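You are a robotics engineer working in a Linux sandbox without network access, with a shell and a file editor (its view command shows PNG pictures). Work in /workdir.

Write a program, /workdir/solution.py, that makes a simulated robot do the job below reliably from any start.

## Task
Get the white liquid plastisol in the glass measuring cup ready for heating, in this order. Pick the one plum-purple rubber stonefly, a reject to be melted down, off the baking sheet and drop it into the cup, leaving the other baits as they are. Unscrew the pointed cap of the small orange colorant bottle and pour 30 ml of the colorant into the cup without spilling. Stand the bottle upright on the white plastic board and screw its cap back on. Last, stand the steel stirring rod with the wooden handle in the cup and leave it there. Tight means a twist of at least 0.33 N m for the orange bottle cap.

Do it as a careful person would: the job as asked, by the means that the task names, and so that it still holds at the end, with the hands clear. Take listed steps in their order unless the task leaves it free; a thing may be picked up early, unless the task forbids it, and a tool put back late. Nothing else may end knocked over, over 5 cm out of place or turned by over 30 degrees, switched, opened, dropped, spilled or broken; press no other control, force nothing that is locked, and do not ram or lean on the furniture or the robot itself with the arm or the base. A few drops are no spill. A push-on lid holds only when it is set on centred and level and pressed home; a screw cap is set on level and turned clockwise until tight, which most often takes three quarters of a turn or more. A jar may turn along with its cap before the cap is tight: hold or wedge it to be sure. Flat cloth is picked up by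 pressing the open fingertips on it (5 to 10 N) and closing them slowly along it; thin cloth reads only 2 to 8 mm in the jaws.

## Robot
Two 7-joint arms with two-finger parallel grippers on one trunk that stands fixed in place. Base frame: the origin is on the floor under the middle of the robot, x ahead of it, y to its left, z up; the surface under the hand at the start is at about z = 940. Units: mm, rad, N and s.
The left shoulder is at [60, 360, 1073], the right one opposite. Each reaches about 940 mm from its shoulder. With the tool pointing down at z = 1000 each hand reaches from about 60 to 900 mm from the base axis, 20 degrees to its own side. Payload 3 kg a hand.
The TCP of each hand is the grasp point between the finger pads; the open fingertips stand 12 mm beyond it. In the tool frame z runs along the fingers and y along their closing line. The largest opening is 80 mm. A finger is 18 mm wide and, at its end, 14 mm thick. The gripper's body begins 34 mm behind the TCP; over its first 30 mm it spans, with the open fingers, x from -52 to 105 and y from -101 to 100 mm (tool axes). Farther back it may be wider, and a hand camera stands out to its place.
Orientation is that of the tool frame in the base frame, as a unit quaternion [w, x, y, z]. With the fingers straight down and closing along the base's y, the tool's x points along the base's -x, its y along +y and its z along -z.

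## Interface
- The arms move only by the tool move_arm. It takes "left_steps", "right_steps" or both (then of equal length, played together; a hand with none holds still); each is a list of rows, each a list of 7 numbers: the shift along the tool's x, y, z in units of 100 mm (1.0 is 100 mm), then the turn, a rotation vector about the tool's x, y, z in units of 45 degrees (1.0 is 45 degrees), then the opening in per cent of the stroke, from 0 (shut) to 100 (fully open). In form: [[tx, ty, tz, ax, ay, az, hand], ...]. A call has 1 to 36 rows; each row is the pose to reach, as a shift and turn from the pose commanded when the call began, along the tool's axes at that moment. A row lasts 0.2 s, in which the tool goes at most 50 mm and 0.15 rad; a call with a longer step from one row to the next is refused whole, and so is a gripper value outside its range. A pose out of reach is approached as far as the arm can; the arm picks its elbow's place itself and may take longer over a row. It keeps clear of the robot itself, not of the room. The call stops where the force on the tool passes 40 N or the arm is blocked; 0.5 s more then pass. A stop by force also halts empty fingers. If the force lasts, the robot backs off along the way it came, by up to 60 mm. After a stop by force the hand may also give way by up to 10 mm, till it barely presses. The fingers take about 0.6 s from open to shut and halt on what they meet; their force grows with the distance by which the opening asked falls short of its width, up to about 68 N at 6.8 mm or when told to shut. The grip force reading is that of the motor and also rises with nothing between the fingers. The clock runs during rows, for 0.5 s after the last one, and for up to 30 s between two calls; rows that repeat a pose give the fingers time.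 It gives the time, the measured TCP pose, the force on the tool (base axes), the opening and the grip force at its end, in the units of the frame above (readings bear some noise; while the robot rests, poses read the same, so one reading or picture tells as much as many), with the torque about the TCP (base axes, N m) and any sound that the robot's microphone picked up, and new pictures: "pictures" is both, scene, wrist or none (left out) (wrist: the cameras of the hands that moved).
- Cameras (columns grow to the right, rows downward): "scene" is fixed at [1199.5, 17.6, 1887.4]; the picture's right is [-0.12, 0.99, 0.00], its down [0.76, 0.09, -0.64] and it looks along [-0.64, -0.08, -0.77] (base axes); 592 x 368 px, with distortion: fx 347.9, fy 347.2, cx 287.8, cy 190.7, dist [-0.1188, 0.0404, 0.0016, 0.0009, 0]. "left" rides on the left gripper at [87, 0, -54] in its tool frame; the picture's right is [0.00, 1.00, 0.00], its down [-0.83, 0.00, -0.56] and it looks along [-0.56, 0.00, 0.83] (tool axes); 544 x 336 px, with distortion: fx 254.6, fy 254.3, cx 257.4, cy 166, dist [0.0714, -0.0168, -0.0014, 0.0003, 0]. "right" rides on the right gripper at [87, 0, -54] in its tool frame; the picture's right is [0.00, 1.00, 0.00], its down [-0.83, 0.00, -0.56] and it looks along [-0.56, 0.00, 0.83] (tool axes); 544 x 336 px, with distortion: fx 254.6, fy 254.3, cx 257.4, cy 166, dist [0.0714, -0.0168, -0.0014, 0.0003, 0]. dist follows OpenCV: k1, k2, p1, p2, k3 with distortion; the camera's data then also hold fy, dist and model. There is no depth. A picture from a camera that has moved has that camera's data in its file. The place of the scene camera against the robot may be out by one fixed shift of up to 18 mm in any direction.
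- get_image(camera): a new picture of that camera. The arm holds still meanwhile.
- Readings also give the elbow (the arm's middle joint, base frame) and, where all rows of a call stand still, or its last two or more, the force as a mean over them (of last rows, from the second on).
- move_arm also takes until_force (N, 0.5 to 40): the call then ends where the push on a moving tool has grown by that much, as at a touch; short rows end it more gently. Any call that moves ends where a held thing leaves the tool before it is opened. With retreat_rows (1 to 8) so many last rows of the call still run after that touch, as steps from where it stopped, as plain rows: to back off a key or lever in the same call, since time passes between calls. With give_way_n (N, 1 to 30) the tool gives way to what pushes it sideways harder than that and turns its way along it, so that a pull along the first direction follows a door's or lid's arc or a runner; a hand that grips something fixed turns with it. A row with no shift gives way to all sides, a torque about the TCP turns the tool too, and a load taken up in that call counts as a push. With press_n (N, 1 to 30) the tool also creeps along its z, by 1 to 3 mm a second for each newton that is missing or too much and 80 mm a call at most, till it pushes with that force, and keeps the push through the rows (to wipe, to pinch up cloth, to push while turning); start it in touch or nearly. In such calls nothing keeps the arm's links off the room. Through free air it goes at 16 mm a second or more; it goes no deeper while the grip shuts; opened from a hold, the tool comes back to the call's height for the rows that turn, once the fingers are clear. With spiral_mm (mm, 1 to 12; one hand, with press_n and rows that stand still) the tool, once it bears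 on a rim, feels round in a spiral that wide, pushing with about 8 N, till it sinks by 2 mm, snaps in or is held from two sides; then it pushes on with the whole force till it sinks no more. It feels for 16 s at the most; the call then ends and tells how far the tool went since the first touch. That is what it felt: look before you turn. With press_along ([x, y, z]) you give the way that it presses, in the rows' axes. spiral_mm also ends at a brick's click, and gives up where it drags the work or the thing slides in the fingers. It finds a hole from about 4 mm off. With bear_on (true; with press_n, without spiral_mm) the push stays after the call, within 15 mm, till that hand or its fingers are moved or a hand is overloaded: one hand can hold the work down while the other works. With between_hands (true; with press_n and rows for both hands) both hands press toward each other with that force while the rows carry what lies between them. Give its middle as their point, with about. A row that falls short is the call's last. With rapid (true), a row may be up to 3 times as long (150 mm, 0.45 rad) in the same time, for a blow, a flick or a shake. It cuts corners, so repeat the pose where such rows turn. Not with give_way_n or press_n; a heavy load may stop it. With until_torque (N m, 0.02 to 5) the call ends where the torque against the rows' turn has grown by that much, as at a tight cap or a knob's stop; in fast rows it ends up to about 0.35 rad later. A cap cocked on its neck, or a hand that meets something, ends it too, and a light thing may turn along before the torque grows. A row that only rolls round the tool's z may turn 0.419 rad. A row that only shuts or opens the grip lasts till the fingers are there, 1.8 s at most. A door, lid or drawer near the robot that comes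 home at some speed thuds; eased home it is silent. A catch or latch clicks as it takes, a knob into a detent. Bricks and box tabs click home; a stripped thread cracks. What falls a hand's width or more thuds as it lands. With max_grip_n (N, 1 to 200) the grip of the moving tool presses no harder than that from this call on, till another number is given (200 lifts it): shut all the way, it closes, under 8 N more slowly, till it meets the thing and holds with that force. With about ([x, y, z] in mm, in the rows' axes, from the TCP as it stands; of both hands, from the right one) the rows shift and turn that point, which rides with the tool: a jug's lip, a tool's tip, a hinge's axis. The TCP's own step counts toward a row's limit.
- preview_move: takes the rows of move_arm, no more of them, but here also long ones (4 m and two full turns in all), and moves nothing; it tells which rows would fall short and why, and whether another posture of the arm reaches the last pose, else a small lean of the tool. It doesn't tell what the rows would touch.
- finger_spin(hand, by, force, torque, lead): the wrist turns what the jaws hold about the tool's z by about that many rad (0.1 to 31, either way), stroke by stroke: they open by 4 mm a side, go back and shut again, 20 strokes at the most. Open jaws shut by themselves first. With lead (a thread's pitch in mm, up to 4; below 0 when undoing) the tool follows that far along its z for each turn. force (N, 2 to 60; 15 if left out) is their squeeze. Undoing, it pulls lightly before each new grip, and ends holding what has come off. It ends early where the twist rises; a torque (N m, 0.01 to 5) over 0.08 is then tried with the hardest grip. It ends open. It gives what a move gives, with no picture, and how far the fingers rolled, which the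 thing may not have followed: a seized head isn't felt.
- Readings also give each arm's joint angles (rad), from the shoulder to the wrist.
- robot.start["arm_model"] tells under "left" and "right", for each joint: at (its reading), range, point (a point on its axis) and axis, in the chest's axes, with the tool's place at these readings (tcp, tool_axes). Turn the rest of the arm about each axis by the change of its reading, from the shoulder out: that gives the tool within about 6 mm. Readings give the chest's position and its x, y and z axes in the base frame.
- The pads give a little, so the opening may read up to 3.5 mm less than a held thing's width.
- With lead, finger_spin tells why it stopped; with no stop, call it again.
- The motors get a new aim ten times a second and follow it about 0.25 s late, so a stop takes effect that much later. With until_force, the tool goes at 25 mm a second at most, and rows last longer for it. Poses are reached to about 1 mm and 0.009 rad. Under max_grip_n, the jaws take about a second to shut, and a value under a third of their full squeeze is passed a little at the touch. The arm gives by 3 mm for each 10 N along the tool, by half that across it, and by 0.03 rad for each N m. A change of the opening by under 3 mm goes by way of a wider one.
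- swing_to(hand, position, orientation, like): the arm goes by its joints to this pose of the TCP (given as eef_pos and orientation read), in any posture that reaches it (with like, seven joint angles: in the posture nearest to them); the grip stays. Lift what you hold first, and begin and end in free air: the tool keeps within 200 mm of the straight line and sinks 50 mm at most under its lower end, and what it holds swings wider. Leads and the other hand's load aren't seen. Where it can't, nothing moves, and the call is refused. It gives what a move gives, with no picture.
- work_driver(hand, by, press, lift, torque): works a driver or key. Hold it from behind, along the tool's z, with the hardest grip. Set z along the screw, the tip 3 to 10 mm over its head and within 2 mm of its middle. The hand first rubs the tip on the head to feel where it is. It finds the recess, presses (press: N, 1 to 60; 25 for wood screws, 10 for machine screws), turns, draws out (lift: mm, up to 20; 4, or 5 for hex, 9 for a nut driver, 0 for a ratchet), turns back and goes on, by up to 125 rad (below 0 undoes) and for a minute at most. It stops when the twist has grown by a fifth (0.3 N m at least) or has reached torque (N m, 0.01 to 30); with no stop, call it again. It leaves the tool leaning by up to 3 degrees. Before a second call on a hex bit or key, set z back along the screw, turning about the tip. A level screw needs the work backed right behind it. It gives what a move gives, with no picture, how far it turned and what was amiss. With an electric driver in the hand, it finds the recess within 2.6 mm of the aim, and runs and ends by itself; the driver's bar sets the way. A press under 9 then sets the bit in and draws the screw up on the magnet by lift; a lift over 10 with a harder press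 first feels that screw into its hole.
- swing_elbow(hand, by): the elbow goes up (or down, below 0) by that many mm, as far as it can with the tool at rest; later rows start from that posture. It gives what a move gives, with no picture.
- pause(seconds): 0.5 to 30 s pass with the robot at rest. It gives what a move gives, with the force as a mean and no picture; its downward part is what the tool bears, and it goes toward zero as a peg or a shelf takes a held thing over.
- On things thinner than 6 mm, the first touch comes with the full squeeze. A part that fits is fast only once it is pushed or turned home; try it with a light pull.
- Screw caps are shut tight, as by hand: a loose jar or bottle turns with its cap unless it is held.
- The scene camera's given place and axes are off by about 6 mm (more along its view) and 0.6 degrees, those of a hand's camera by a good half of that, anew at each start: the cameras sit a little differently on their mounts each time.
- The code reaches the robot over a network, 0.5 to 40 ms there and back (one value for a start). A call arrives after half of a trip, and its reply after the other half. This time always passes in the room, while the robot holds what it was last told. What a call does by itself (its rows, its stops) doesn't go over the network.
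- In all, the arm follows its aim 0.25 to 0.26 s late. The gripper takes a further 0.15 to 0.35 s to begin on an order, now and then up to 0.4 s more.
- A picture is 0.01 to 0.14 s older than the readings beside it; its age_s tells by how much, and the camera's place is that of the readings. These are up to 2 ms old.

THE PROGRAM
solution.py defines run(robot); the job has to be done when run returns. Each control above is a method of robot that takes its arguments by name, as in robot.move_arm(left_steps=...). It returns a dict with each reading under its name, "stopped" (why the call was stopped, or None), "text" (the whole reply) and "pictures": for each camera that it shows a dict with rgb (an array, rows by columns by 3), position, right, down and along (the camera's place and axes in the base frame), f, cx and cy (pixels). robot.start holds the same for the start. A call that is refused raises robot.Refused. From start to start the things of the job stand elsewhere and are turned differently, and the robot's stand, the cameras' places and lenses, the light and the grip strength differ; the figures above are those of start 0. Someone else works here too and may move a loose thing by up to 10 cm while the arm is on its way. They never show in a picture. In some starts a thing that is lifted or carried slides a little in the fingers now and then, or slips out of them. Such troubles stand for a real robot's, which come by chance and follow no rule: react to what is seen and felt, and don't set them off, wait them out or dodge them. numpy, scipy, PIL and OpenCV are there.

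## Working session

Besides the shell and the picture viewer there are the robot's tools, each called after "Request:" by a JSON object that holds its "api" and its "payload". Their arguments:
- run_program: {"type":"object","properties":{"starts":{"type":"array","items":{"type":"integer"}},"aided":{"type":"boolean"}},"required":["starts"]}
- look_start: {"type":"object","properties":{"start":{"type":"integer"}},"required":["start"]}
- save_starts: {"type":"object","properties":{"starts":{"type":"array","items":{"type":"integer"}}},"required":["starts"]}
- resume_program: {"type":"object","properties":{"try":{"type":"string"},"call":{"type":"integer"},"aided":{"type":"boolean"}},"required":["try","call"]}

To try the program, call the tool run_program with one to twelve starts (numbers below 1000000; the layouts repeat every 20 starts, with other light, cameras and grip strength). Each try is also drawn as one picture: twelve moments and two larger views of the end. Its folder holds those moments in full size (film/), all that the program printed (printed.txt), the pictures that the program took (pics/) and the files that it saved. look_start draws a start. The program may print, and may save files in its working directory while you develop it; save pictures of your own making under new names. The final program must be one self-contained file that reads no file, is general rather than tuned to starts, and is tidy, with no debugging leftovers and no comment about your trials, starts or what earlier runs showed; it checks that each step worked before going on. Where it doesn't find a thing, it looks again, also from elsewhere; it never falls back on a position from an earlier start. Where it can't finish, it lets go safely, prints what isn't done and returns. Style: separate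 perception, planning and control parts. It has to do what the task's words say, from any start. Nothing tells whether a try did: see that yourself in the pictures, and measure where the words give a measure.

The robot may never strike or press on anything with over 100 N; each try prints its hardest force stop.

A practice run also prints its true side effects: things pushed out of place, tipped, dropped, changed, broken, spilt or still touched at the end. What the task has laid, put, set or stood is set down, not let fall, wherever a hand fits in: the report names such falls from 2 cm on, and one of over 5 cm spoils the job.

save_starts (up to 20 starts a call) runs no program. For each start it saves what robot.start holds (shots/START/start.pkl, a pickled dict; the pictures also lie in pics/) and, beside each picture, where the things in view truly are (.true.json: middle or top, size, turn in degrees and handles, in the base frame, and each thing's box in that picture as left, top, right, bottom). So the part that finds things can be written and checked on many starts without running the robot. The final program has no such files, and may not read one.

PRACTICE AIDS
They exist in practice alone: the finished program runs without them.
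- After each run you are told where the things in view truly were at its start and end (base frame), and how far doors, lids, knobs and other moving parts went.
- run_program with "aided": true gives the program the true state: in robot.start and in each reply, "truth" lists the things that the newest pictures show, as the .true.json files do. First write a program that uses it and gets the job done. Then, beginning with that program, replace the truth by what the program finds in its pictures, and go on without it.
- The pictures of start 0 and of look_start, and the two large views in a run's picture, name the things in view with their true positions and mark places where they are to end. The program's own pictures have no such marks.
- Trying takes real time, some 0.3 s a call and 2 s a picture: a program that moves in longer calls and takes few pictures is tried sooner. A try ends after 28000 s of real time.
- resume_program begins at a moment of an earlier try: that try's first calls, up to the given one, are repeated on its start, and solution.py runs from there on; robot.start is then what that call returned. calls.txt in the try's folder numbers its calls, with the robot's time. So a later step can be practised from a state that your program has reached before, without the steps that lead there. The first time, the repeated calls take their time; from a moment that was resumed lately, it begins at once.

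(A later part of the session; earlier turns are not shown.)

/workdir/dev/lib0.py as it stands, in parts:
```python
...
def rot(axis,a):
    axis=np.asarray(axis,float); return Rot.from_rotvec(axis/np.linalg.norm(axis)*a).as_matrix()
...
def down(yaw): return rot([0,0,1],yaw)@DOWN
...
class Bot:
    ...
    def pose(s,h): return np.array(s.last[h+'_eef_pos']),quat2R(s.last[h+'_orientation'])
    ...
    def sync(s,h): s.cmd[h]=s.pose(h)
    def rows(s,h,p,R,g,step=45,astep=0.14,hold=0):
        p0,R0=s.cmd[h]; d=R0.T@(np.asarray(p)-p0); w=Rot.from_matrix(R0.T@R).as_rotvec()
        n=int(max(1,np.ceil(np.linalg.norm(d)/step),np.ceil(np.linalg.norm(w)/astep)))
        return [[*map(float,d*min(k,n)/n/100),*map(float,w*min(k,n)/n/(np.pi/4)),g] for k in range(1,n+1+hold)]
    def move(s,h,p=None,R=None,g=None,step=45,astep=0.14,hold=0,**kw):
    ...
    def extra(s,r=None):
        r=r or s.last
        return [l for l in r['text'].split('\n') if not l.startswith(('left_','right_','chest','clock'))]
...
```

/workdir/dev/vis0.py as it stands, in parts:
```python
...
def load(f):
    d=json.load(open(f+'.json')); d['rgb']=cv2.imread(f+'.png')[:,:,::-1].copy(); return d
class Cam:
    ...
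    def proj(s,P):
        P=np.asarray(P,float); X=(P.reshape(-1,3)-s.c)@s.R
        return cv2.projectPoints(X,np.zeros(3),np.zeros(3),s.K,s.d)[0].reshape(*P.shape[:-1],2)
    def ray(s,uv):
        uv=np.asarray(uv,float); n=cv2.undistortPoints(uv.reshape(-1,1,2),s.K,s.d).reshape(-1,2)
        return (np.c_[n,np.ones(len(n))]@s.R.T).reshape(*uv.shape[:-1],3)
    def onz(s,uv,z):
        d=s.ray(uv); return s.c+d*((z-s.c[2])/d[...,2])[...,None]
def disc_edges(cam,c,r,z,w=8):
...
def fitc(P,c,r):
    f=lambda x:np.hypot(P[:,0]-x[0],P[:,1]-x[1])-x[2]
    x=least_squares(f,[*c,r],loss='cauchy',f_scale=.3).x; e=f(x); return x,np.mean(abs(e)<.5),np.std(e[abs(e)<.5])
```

View /tmp/m.png

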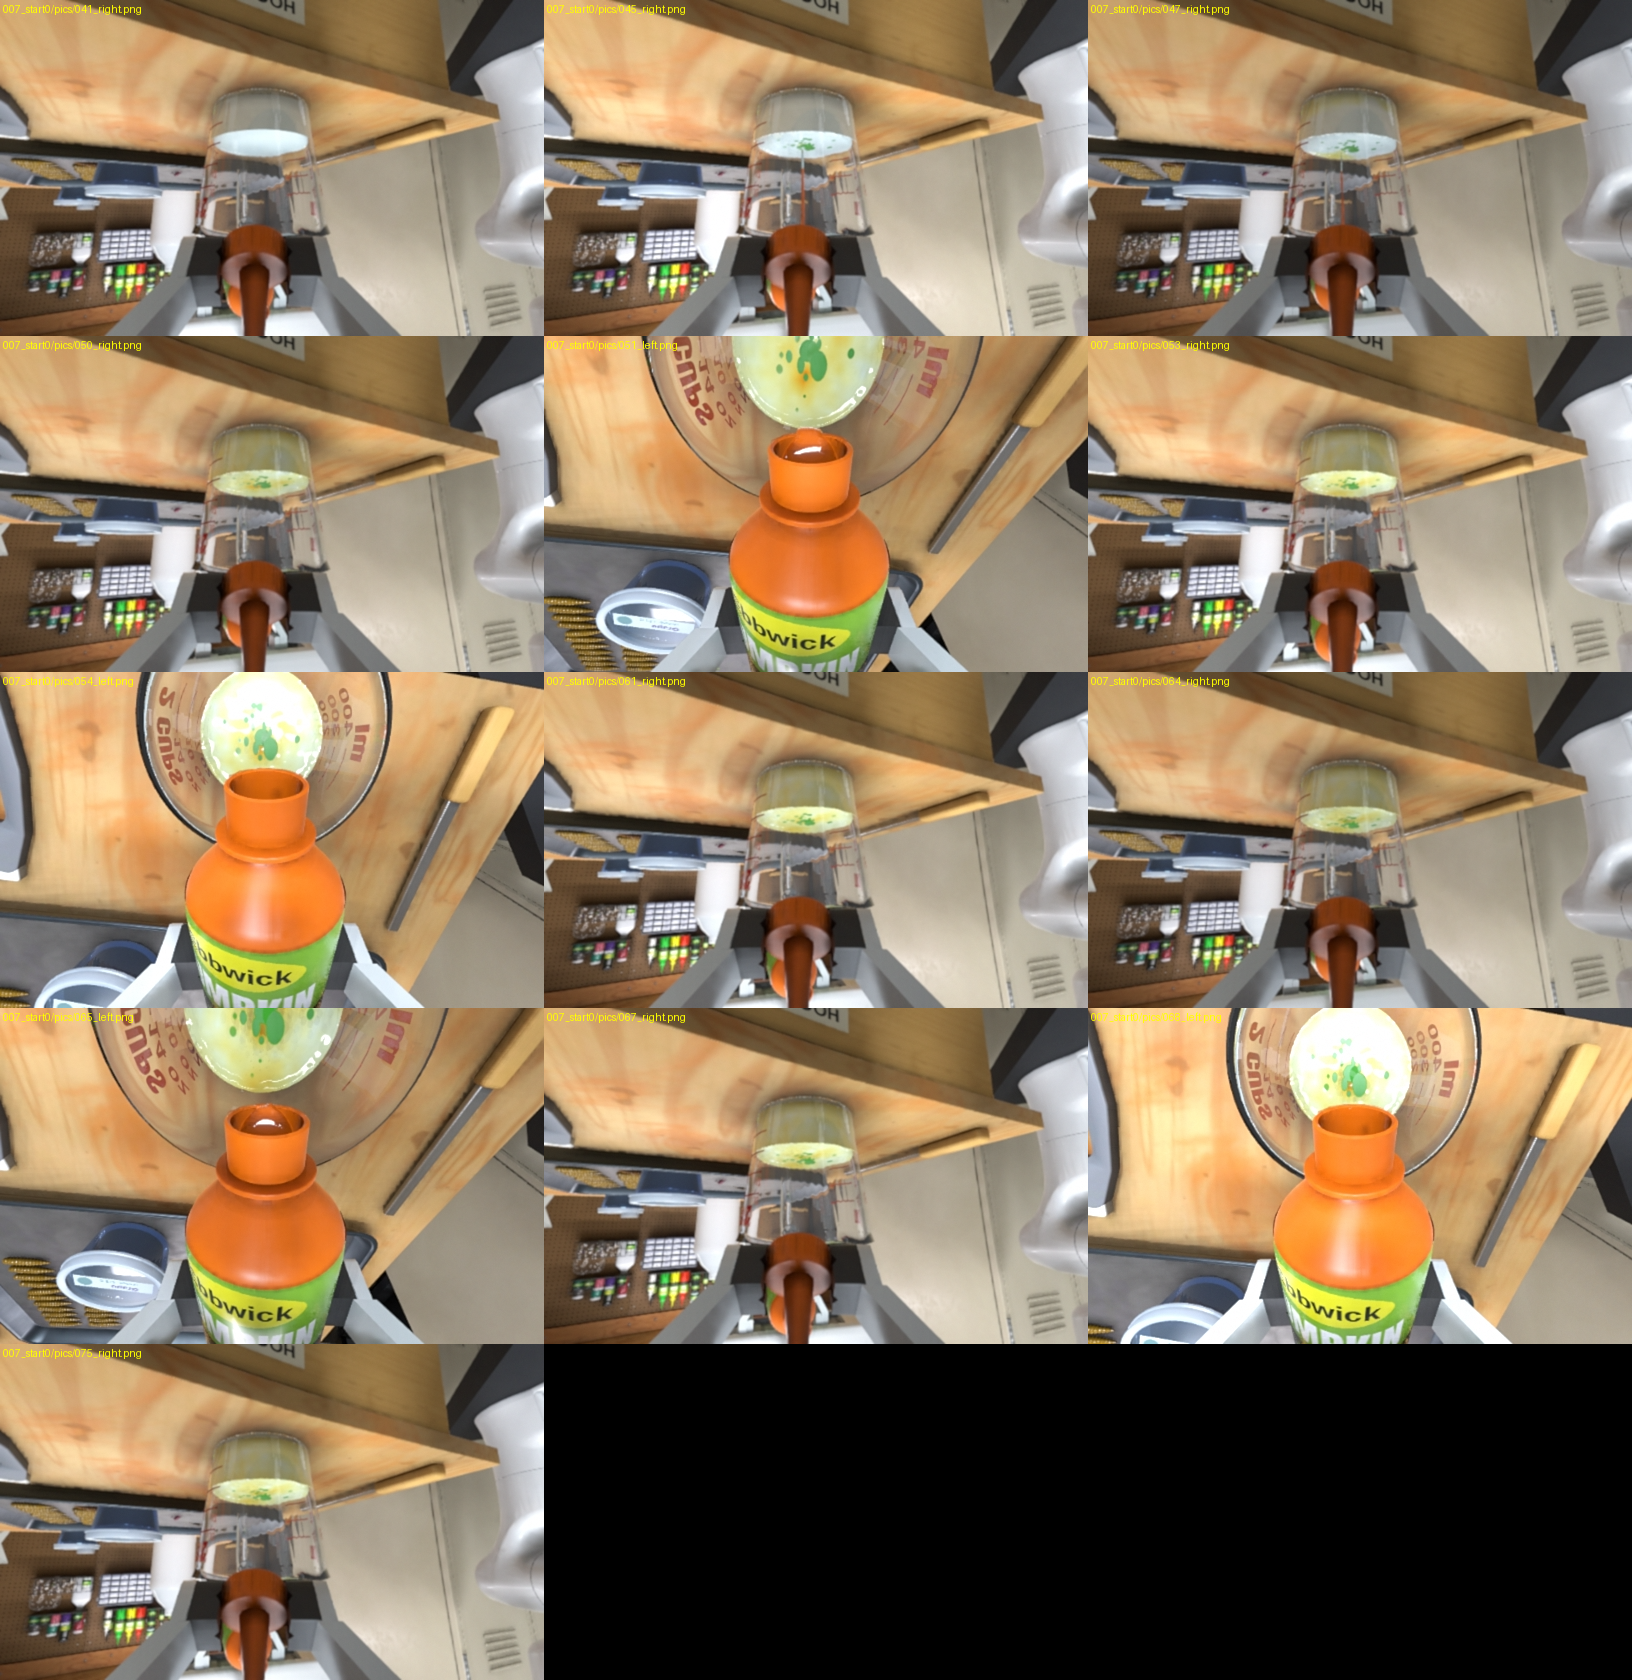

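```bash
cd /workdir; python3 -c "
from PIL import Image
d='runs/007_start0/pics/'
W=Image.new('RGB',(1560,1080))
for k,n in enumerate(['041','045','053','075']):
    W.paste(Image.open(d+n+'_right.png').crop((195,80,325,170)).resize((780,540),Image.BICUBIC),(780*(k%2),540*(k//2)))
W.save('/tmp/m.png')"; cat > dev/t2.py <<'E'
import sys; sys.path.insert(0,'dev')
from vis0 import *
c=np.array([459.6,-60])
for n in ['041','045','047','050','053','061','064','067','075']:
    cam=Cam(load(f'runs/007_start0/pics/{n}_right'))
    a0=np.arctan2(*(cam.c[:2]-c)[::-1]); out=[]
    for off in (0,np.pi):
        a=a0+off+np.radians(np.arange(-50,51,4)); zz=np.arange(965,1010,.25)
        P=np.stack(np.broadcast_arrays(c[0]+41*np.cos(a)[:,None],c[1]+41*np.sin(a)[:,None],zz[None]),-1)
        uv=cam.proj(P); 
        G=map_coordinates(cam.rgb[...,1].astype(float),[uv[...,1],uv[...,0]],order=1)
        g=gaussian_filter1d(G,3,axis=1,order=1,mode='nearest')*(1 if off==0 else -1)
        z=zz[g.argmax(1)]; m=np.median(z); out+= [z[abs(z-m)<1.5].mean(),np.std(z[abs(z-m)<1.5]),np.mean(abs(z-m)<1.5)]
    print(n,cam.c,np.array(out),'%.2f'%((out[0]+out[3])/2))
print()
for n in ['039','051','054','065','068']:
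    cam=Cam(load(f'runs/007_start0/pics/{n}_left'))
    c,r=[459,-60],42.2
    z=982
    for it in range(3):
        uv=disc_edges(cam,c,r,z,8 if it==0 else 4); x,fr,sd=fitc(cam.onz(uv,z),c,r); c,r=x[:2],x[2]
    print(n,cam.c,x,len(uv),'%.2f %.3f'%(fr,sd))
E
python3 dev/t2.py
```

```text
041 [ 380.1 -278.7 1036.8] [969.98   0.48   0.96 973.26   0.52   1.  ] 971.62
045 [ 380.1 -278.7 1036.8] [971.26   0.48   0.73 975.23   0.35   0.81] 973.24
047 [ 380.  -278.8 1036.8] [972.59   0.49   0.85 977.     0.41   0.85] 974.80
050 [ 380.  -278.8 1036.8] [973.83   0.54   0.88 978.35   0.3    0.81] 976.09
053 [ 380.  -278.8 1036.9] [974.19   0.51   0.96 978.46   0.54   0.92] 976.32
061 [ 380.  -278.8 1036.9] [974.12   0.57   1.   978.44   0.52   0.92] 976.28
064 [ 380.  -278.8 1036.8] [974.08   0.57   0.85 978.42   0.43   0.88] 976.25
067 [ 380.  -278.8 1036.8] [974.13   0.51   0.96 978.33   0.48   0.92] 976.23
075 [ 380.  -278.8 1036.9] [974.15   0.55   1.   978.42   0.5    0.92] 976.29

039 [ 457.6  -64.1 1170.7] [458.72 -60.32  41.21] 102 0.98 0.092
051 [ 449.3  -77.4 1154.1] [458.55 -60.    43.02] 100 0.89 0.171
054 [ 457.3  -65.  1177.4] [458.73 -60.28  42.88] 100 0.99 0.187
065 [ 447.2  -80.5 1149.3] [458.53 -60.37  43.18] 87 0.93 0.150
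068 [ 459.   -65.2 1177.8] [458.83 -60.26  42.92] 100 0.95 0.182
```

View /tmp/m.png

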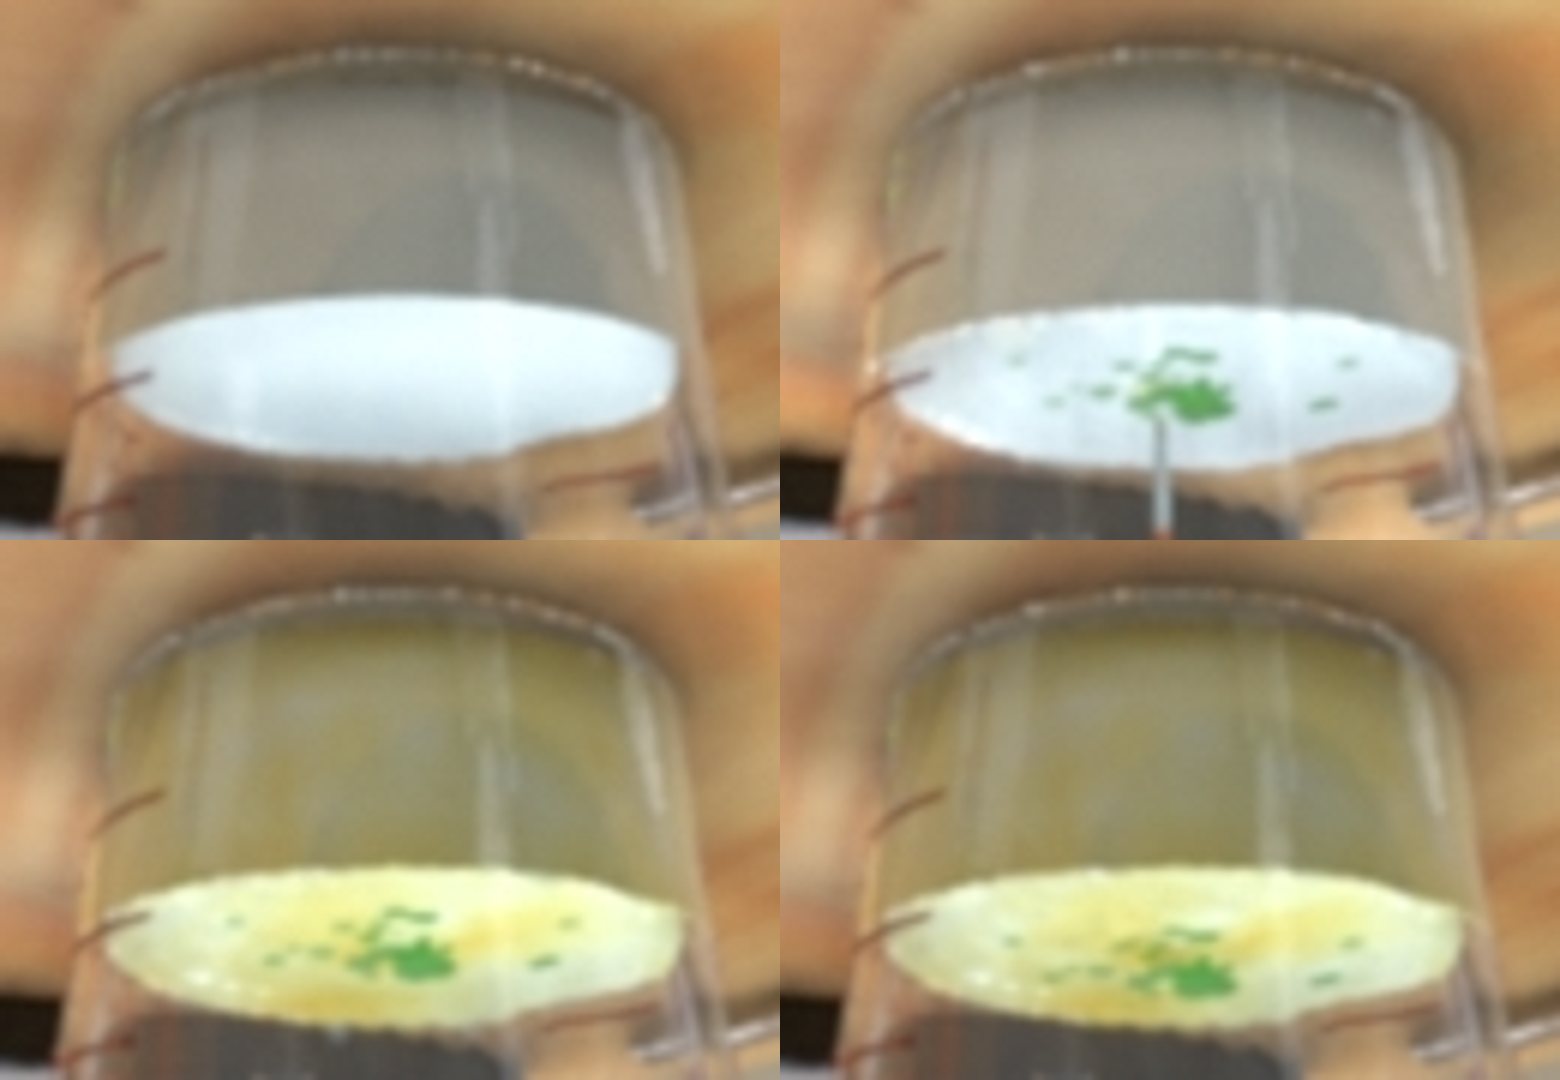

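```bash
cd /workdir; cat > dev/t3.py <<'E'
import sys; sys.path.insert(0,'dev')
from vis0 import *
def green(cam):
    I=cam.rgb.astype(float); g=(I[...,1]-I[...,0])/(I[...,1]+20); return np.clip(g-0.12,0,1)
def blobs(cam,box):
    g=green(cam); m=np.zeros_like(g); m[box[1]:box[3],box[0]:box[2]]=1; g*=m
    n,L,st,_=cv2.connectedComponentsWithStats((g>0.0).astype(np.uint8)); k=1+np.argmax(st[1:,4]); w=g*(L==k)
    v,u=np.indices(g.shape); return np.array([(w*u).sum(),(w*v).sum()])/w.sum(),w.sum()
camL=Cam(load('runs/007_start0/pics/051_left')); uv,_=blobs(camL,(200,0,330,90)); P=camL.onz(uv,978); print(P)
for n in ['045','047','050','053','061','064','067','075']:
    cam=Cam(load(f'runs/007_start0/pics/{n}_right')); uv,w=blobs(cam,(215,130,310,165)); d=cam.ray(uv)
    t=np.linalg.norm(P[:2]-cam.c[:2])/np.linalg.norm(d[:2]); print(n,uv,'%.1f'%w,'z=%.2f'%(cam.c[2]+t*d[2]))
camL=Cam(load('runs/005_start0/pics/060_left'))
for n in ['062','064','066']:
    cam=Cam(load(f'runs/005_start0/pics/{n}_right')); uv,w=blobs(cam,(245,160,300,200)); d=cam.ray(uv)
    t=np.linalg.norm(P[:2]+[-2,-4.5]-cam.c[:2])/np.linalg.norm(d[:2]); print(n,uv,'%.1f'%w,'z=%.2f'%(cam.c[2]+t*d[2]))
E
python3 dev/t3.py; sed -n 32,52p runs/007_start0/calls.txt | tr '\n' ';'
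```

```text
[457.22 -55.75 978.  ]
045 [263.   145.92] 12.9 z=972.09
047 [263.47 148.11] 10.4 z=974.22
050 [264.29 148.44] 7.2 z=974.56
053 [263.8  149.62] 9.5 z=975.81
061 [263.7  149.59] 9.6 z=975.78
064 [264.03 152.68] 8.9 z=978.72
067 [264.2  152.76] 8.7 z=978.80
075 [264.11 152.74] 8.9 z=978.89
062 [272.4  182.45] 17.0 z=970.02
064 [272.77 183.58] 15.1 z=972.22
066 [272.89 183.79] 14.0 z=972.63
32 67.6 s move_arm;33 69.2 s move_arm;34 70.1 s move_arm;35 72.4 s move_arm;36 72.5 s get_image;37 74.0 s pause;38 74.0 s get_image;39 77.1 s pause;40 77.1 s get_image;41 77.2 s get_image;42 78.9 s move_arm;43 78.9 s get_image;44 79.0 s get_image;45 109.5 s pause;46 140.0 s pause;47 170.6 s pause;48 170.6 s get_image;49 171.9 s move_arm;50 176.9 s move_arm;51 176.9 s get_image;52 177.0 s get_image;
```

```bash
cd /workdir && cat > solution.py <<'E'
import sys,time,pickle,json; sys.path.insert(0,'/workdir/dev')
from lib0 import *
def view(cam,yaw,tilt):
    R=down(np.radians(yaw))@rot([0,1,0],np.radians(tilt)); return np.array(cam,float)-R@[87,0,-54],R
def run(robot):
    b=Bot(robot); TT={t['name']:t for t in robot.start['truth']}
    def both(L,Rr,**kw):
        l=b.rows('left',*L,100); r=b.rows('right',*Rr,100); n=max(len(l),len(r))
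        l+=l[-1:]*(n-len(l)); r+=r[-1:]*(n-len(r))
        b.last=robot.move_arm(left_steps=l,right_steps=r,**kw); b.cmd['left']=L; b.cmd['right']=Rr
        for h in b.cmd:
            if np.linalg.norm(b.pose(h)[0]-b.cmd[h][0])>4: print('short',h,b.extra()); b.sync(h)
        for t in b.last.get('truth',[]): TT[t['name']]=t
    both(view([380,175,1330],0,25),view([430,-175,1330],0,25),pictures='wrist')
    both(view([600,230,1270],0,10),view([600,-240,1310],0,10),pictures='wrist')
    f=TT['plum stonefly']['centre']; bo=TT['orange colorant bottle']['centre']; cu=TT['measuring cup']; ro=TT['stirring rod']
    both((np.array([f[0],f[1],1040.]),down(np.radians(45))),(np.array([bo[0],bo[1],1220.]),down(0)),pictures='wrist') if False else None
    b.move('left',[f[0],f[1],1045.],down(np.radians(45)),g=40,pictures='wrist')
    b.move('left',[600,330,1250],down(0),g=100)
    b.move('right',[bo[0],bo[1],1160.],down(0))
    b.move('right',[bo[0],bo[1],1125.],down(0),pictures='wrist')
    b.move('right',R=down(np.radians(120)),astep=.4,pictures='wrist')
    b.move('right',[500,-380,1250],down(np.radians(60)))
    y=np.radians(cu['yaw']); c=np.array(cu['centre'][:2])+16*np.array([np.cos(y),np.sin(y)])
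    b.move('left',*view([c[0]-30,c[1],1260],0,25),pictures='wrist')
    b.move('left',*view([ro['centre'][0]-20,ro['centre'][1],1200],0,25),pictures='wrist')
    json.dump(TT,open('truth.json','w'))
E
```

```text
(no output)
```

Request:
{"api": "run_program", "payload": {"starts": [21,23,25,28,31,33], "aided": true}}

```text
start 21: the program ran to its end; ended at 20 s after 10 calls; force stops 0; side effects: none; picture: runs/008_start21/film.png
truly, at the start (base frame, mm): plum stonefly middle [704.0, 218.0, 947.0], turned 37.0 degrees; measuring cup middle [424.0, -29.0, 998.0], turned 36.0 degrees; orange colorant bottle middle [469.0, -141.0, 1003.0], turned -59.0 degrees; white board top [742.0, -262.0, 950.0], turned -45.0 degrees; stirring rod middle [374.0, 94.0, 948.0], turned -146.0 degrees; orange bottle cap middle [469.0, -141.0, 1080.0], turned -59.0 degrees; tub lid middle [703.0, 90.0, 999.0], turned -45.0 degrees; plastisol puck middle [703.0, 90.0, 967.0], turned -45.0 degrees
truly, at the end (base frame, mm): plum stonefly middle [704.0, 218.0, 947.0], turned 37.0 degrees; measuring cup middle [424.0, -29.0, 998.0], turned 36.0 degrees; orange colorant bottle middle [469.0, -141.0, 1003.0], turned -59.0 degrees; white board top [742.0, -262.0, 950.0], turned -45.0 degrees; stirring rod middle [374.0, 94.0, 948.0], turned -146.0 degrees; orange bottle cap middle [469.0, -141.0, 1080.0], turned -59.0 degrees; hook drawer middle [518.0, 29.0, 835.0], slid to 0.0 (shut 0.0, open 300.0); tub lid middle [703.0, 90.0, 999.0], turned -45.0 degrees; plastisol puck middle [703.0, 90.0, 967.0], turned -45.0 degrees; bait tub middle [703.0, 90.0, 974.0], turned -45.0 degrees; black stonefly middle [640.0, 356.0, 947.0], turned 10.0 degrees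; baking sheet middle [752.0, 195.0, 952.0], turned -43.0 degrees; amber grub middle [771.0, 81.0, 949.0]; plastic board middle [742.0, -262.0, 945.0], turned -45.0 degrees; olive grub middle [796.0, 95.0, 949.0], turned -43.0 degrees; black stonefly middle [659.0, 393.0, 947.0], turned 5.0 degrees
truly, parts that move: hook drawer slides from 0 (shut) to 300 (open) mm: 0 at the start, 0 to 0 on the way, 0 at the end

start 23: the program ran to its end; ended at 19 s after 10 calls; force stops 0; side effects: none; picture: runs/008_start23/film.png
truly, at the start (base frame, mm): plum stonefly middle [739.0, 183.0, 947.0], turned 37.0 degrees; measuring cup middle [546.0, 2.0, 998.0], turned 131.0 degrees; orange colorant bottle middle [440.0, -65.0, 1003.0], turned 45.0 degrees; white board top [778.0, -297.0, 950.0], turned -45.0 degrees; stirring rod middle [408.0, 119.0, 948.0], turned -88.0 degrees; orange bottle cap middle [440.0, -65.0, 1080.0], turned 45.0 degrees
truly, at the end (base frame, mm): plum stonefly middle [739.0, 183.0, 947.0], turned 37.0 degrees; measuring cup middle [546.0, 2.0, 998.0], turned 131.0 degrees; orange colorant bottle middle [440.0, -65.0, 1003.0], turned 45.0 degrees; white board top [778.0, -297.0, 950.0], turned -45.0 degrees; stirring rod middle [408.0, 119.0, 948.0], turned -88.0 degrees; orange bottle cap middle [440.0, -65.0, 1080.0], turned 45.0 degrees; tub lid middle [738.0, 55.0, 999.0], turned -45.0 degrees; hook drawer middle [553.0, -7.0, 835.0], slid to 0.0 (shut 0.0, open 300.0); plastisol puck middle [738.0, 55.0, 967.0], turned -45.0 degrees; bait tub middle [738.0, 55.0, 974.0], turned -45.0 degrees; baking sheet middle [788.0, 160.0, 952.0], turned -43.0 degrees; brown stonefly middle [737.0, 324.0,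 947.0], turned 125.0 degrees; brown stonefly middle [761.0, 288.0, 947.0], turned 105.0 degrees; amber grub middle [807.0, 46.0, 949.0]; plastic board middle [778.0, -297.0, 945.0], turned -45.0 degrees; olive grub middle [832.0, 60.0, 949.0], turned -43.0 degrees
truly, parts that move: hook drawer slides from 0 (shut) to 300 (open) mm: 0 at the start, 0 to 0 on the way, 0 at the end

start 25: the program ran to its end; ended at 18 s after 10 calls; force stops 0; side effects: none; picture: runs/008_start25/film.png
truly, at the start (base frame, mm): plum stonefly middle [704.0, 218.0, 947.0], turned 37.0 degrees; measuring cup middle [431.0, 69.0, 998.0], turned 1.0 degrees; orange colorant bottle middle [566.0, 5.0, 1003.0], turned -43.0 degrees; white board top [742.0, -262.0, 950.0], turned -45.0 degrees; stirring rod middle [339.0, 141.0, 948.0], turned 45.0 degrees; orange bottle cap middle [566.0, 5.0, 1080.0], turned -43.0 degrees; black stonefly middle [640.0, 356.0, 947.0], turned 10.0 degrees; black stonefly middle [659.0, 393.0, 947.0], turned 5.0 degrees; brown stonefly middle [701.0, 359.0, 947.0], turned 125.0 degrees; brown stonefly middle [725.0, 324.0, 947.0], turned 105.0 degrees; tub lid middle [703.0, 90.0, 999.0], turned -45.0 degrees; baking sheet middle [752.0, 195.0, 952.0], turned -43.0 degrees; plastisol puck middle [703.0, 90.0, 967.0], turned -45.0 degrees; bait tub middle [703.0, 90.0, 974.0], turned -45.0 degrees; lime stonefly middle [815.0, 240.0, 948.0]; lime stonefly middle [835.0, 259.0, 948.0]
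truly, at the end (base frame, mm): plum stonefly middle [704.0, 218.0, 947.0], turned 37.0 degrees; measuring cup middle [431.0, 69.0, 998.0], turned 1.0 degrees; orange colorant bottle middle [566.0, 5.0, 1003.0], turned -43.0 degrees; white board top [742.0, -262.0, 950.0], turned -45.0 degrees; stirring rod middle [339.0, 141.0, 948.0], turned 45.0 degrees; orange bottle cap middle [566.0, 5.0, 1080.0], turned -43.0 degrees; hook drawer middle [518.0, 29.0, 835.0], slid to 0.0 (shut 0.0, open 300.0); tub lid middle [703.0, 90.0, 999.0], turned -45.0 degrees; plastisol puck middle [703.0, 90.0, 967.0], turned -45.0 degrees; bait tub middle [703.0, 90.0, 974.0], turned -45.0 degrees; plastic board middle [742.0, -262.0, 945.0], turned -45.0 degrees; baking sheet middle [752.0, 195.0, 952.0], turned -43.0 degrees; brown stonefly middle [701.0, 359.0, 947.0], turned 125.0 degrees; brown stonefly middle [725.0, 324.0, 947.0], turned 105.0 degrees; amber grub middle [771.0, 81.0, 949.0]
truly, parts that move: hook drawer slides from 0 (shut) to 300 (open) mm: 0 at the start, 0 to 0 on the way, 0 at the end

start 28: the program ran to its end; ended at 22 s after 10 calls; force stops 0; side effects: none; picture: runs/008_start28/film.png
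truly, at the start (base frame, mm): plum stonefly middle [704.0, 218.0, 947.0], turned 37.0 degrees; measuring cup middle [419.0, -43.0, 998.0], turned 144.0 degrees; orange colorant bottle middle [522.0, 28.0, 1003.0], turned 8.0 degrees; white board top [742.0, -262.0, 950.0], turned -45.0 degrees; stirring rod middle [327.0, 93.0, 948.0], turned -109.0 degrees; orange bottle cap middle [522.0, 28.0, 1080.0], turned 8.0 degrees; tub lid middle [703.0, 90.0, 999.0], turned -45.0 degrees; black stonefly middle [640.0, 356.0, 947.0], turned 10.0 degrees; plastisol puck middle [703.0, 90.0, 967.0], turned -45.0 degrees; bait tub middle [703.0, 90.0, 974.0], turned -45.0 degrees
truly, at the end (base frame, mm): measuring cup middle [419.0, -43.0, 998.0], turned 144.0 degrees; orange colorant bottle middle [522.0, 28.0, 1003.0], turned 8.0 degrees; white board top [742.0, -262.0, 950.0], turned -45.0 degrees; stirring rod middle [327.0, 93.0, 948.0], turned -109.0 degrees; orange bottle cap middle [522.0, 28.0, 1080.0], turned 8.0 degrees; hook drawer middle [518.0, 29.0, 835.0], slid to 0.0 (shut 0.0, open 300.0); tub lid middle [703.0, 90.0, 999.0], turned -45.0 degrees; plastisol puck middle [703.0, 90.0, 967.0], turned -45.0 degrees; bait tub middle [703.0, 90.0, 974.0], turned -45.0 degrees; plastic board middle [742.0, -262.0, 945.0], turned -45.0 degrees; black stonefly middle [640.0, 356.0, 947.0], turned 10.0 degrees; baking sheet middle [752.0, 195.0, 952.0], turned -43.0 degrees; amber grub middle [771.0, 81.0, 949.0]
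truly, parts that move: hook drawer slides from 0 (shut) to 300 (open) mm: 0 at the start, 0 to 0 on the way, 0 at the end

start 31: the program ran to its end; ended at 18 s after 10 calls; force stops 0; side effects: none; picture: runs/008_start31/film.png
truly, at the start (base frame, mm): plum stonefly middle [704.0, 218.0, 947.0], turned 37.0 degrees; measuring cup middle [416.0, 110.0, 998.0], turned -142.0 degrees; orange colorant bottle middle [380.0, -40.0, 1003.0], turned 120.0 degrees; white board top [742.0, -262.0, 950.0], turned -45.0 degrees; stirring rod middle [388.0, 251.0, 948.0], turned 39.0 degrees; orange bottle cap middle [380.0, -40.0, 1080.0], turned 120.0 degrees; black stonefly middle [640.0, 356.0, 947.0], turned 10.0 degrees; tub lid middle [703.0, 90.0, 999.0], turned -45.0 degrees; black stonefly middle [659.0, 393.0, 947.0], turned 5.0 degrees; brown stonefly middle [701.0, 359.0, 947.0], turned 125.0 degrees; brown stonefly middle [725.0, 324.0, 947.0], turned 105.0 degrees; plastisol puck middle [703.0, 90.0, 967.0], turned -45.0 degrees; bait tub middle [703.0, 90.0, 974.0], turned -45.0 degrees; baking sheet middle [752.0, 195.0, 952.0], turned -43.0 degrees; lime stonefly middle [815.0, 240.0, 948.0]
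truly, at the end (base frame, mm): plum stonefly middle [704.0, 218.0, 947.0], turned 37.0 degrees; measuring cup middle [416.0, 110.0, 998.0], turned -142.0 degrees; orange colorant bottle middle [380.0, -40.0, 1003.0], turned 120.0 degrees; white board top [742.0, -262.0, 950.0], turned -45.0 degrees; stirring rod middle [388.0, 251.0, 948.0], turned 39.0 degrees; orange bottle cap middle [380.0, -40.0, 1080.0], turned 120.0 degrees; black stonefly middle [659.0, 393.0, 947.0], turned 5.0 degrees; tub lid middle [703.0, 90.0, 999.0], turned -45.0 degrees; brown stonefly middle [701.0, 359.0, 947.0], turned 125.0 degrees; plastisol puck middle [703.0, 90.0, 967.0], turned -45.0 degrees; brown stonefly middle [725.0, 324.0, 947.0], turned 105.0 degrees; bait tub middle [703.0, 90.0, 974.0], turned -45.0 degrees; hook drawer middle [518.0, 29.0, 835.0], slid to 0.0 (shut 0.0, open 300.0); baking sheet middle [752.0, 195.0, 952.0], turned -43.0 degrees; plastic board middle [742.0, -262.0, 945.0], turned -45.0 degrees; amber grub middle [771.0, 81.0, 949.0]
truly, parts that move: hook drawer slides from 0 (shut) to 300 (open) mm: 0 at the start, 0 to 0 on the way, 0 at the end

start 33: the program ran to its end; ended at 19 s after 10 calls; force stops 0; side effects: none; picture: runs/008_start33/film.png
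truly, at the start (base frame, mm): plum stonefly middle [739.0, 253.0, 947.0], turned 37.0 degrees; measuring cup middle [399.0, 54.0, 998.0], turned -126.0 degrees; orange colorant bottle middle [523.0, 19.0, 1003.0], turned 48.0 degrees; white board top [778.0, -226.0, 950.0], turned -45.0 degrees; stirring rod middle [499.0, 148.0, 948.0], turned 132.0 degrees; orange bottle cap middle [523.0, 19.0, 1080.0], turned 48.0 degrees; plastic board middle [778.0, -226.0, 945.0], turned -45.0 degrees
truly, at the end (base frame, mm): measuring cup middle [399.0, 54.0, 998.0], turned -126.0 degrees; orange colorant bottle middle [523.0, 19.0, 1003.0], turned 48.0 degrees; white board top [778.0, -226.0, 950.0], turned -45.0 degrees; stirring rod middle [499.0, 148.0, 948.0], turned 132.0 degrees; orange bottle cap middle [523.0, 19.0, 1080.0], turned 48.0 degrees; tub lid middle [738.0, 126.0, 999.0], turned -45.0 degrees; plastisol puck middle [738.0, 126.0, 967.0], turned -45.0 degrees; bait tub middle [738.0, 126.0, 974.0], turned -45.0 degrees; hook drawer middle [553.0, 64.0, 835.0], slid to 0.0 (shut 0.0, open 300.0); baking sheet middle [788.0, 231.0, 952.0], turned -43.0 degrees; amber grub middle [807.0, 116.0, 949.0]; black stonefly middle [675.0, 392.0, 947.0], turned 10.0 degrees; olive grub middle [832.0, 130.0, 949.0], turned -43.0 degrees; brown stonefly middle [761.0, 359.0, 947.0], turned 105.0 degrees; olive grub middle [846.0, 144.0, 949.0], turned -43.0 degrees; black stonefly middle [695.0, 428.0, 947.0], turned 5.0 degrees
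truly, parts that move: hook drawer slides from 0 (shut) to 300 (open) mm: 0 at the start, 0 to 0 on the way, 0 at the end
```

```bash
cd /workdir; ls runs; ls runs/008*/ runs/008*/pics | tr '\n' ' '
```

```text
002_start0
003_start0
004_start0
005_start0
006_start0
007_start0
008_start21
008_start23
008_start25
008_start28
008_start31
008_start33
runs/008_start21/: calls.txt film film.png pics printed.txt solution.py truth.json  runs/008_start21/pics: 000_left.json 000_left.png 000_right.json 000_right.png 000_scene.json 000_scene.png 001_left.json 001_left.png 001_right.json 001_right.png 002_left.json 002_left.png 002_right.json 002_right.png 003_left.json 003_left.png 007_right.json 007_right.png 008_right.json 008_right.png 011_left.json 011_left.png 012_left.json 012_left.png  runs/008_start23/: calls.txt film film.png pics printed.txt solution.py truth.json  runs/008_start23/pics: 000_left.json 000_left.png 000_right.json 000_right.png 000_scene.json 000_scene.png 001_left.json 001_left.png 001_right.json 001_right.png 002_left.json 002_left.png 002_right.json 002_right.png 003_left.json 003_left.png 007_right.json 007_right.png 008_right.json 008_right.png 011_left.json 011_left.png 013_left.json 013_left.png  runs/008_start25/: calls.txt film film.png pics printed.txt solution.py truth.json  runs/008_start25/pics: 000_left.json 000_left.png 000_right.json 000_right.png 000_scene.json 000_scene.png 001_left.json 001_left.png 001_right.json 001_right.png 002_left.json 002_left.png 002_right.json 002_right.png 003_left.json 003_left.png 007_right.json 007_right.png 008_right.json 008_right.png 011_left.json 011_left.png 012_left.json 012_left.png  runs/008_start28/: calls.txt film film.png pics printed.txt solution.py truth.json  runs/008_start28/pics: 000_left.json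 000_left.png 000_right.json 000_right.png 000_scene.json 000_scene.png 001_left.json 001_left.png 001_right.json 001_right.png 002_left.json 002_left.png 002_right.json 002_right.png 003_left.json 003_left.png 007_right.json 007_right.png 009_right.json 009_right.png 011_left.json 011_left.png 013_left.json 013_left.png  runs/008_start31/: calls.txt film film.png pics printed.txt solution.py truth.json  runs/008_start31/pics: 000_left.json 000_left.png 000_right.json 000_right.png 000_scene.json 000_scene.png 001_left.json 001_left.png 001_right.json 001_right.png 002_left.json 002_left.png 002_right.json 002_right.png 003_left.json 003_left.png 007_right.json 007_right.png 008_right.json 008_right.png 011_left.json 011_left.png 012_left.json 012_left.png  runs/008_start33/: calls.txt film film.png pics printed.txt solution.py truth.json  runs/008_start33/pics: 000_left.json 000_left.png 000_right.json 000_right.png 000_scene.json 000_scene.png 001_left.json 001_left.png 001_right.json 001_right.png 002_left.json 002_left.png 002_right.json 002_right.png 003_left.json 003_left.png 007_right.json 007_right.png 009_right.json 009_right.png 011_left.json 011_left.png 013_left.json 013_left.png 
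```

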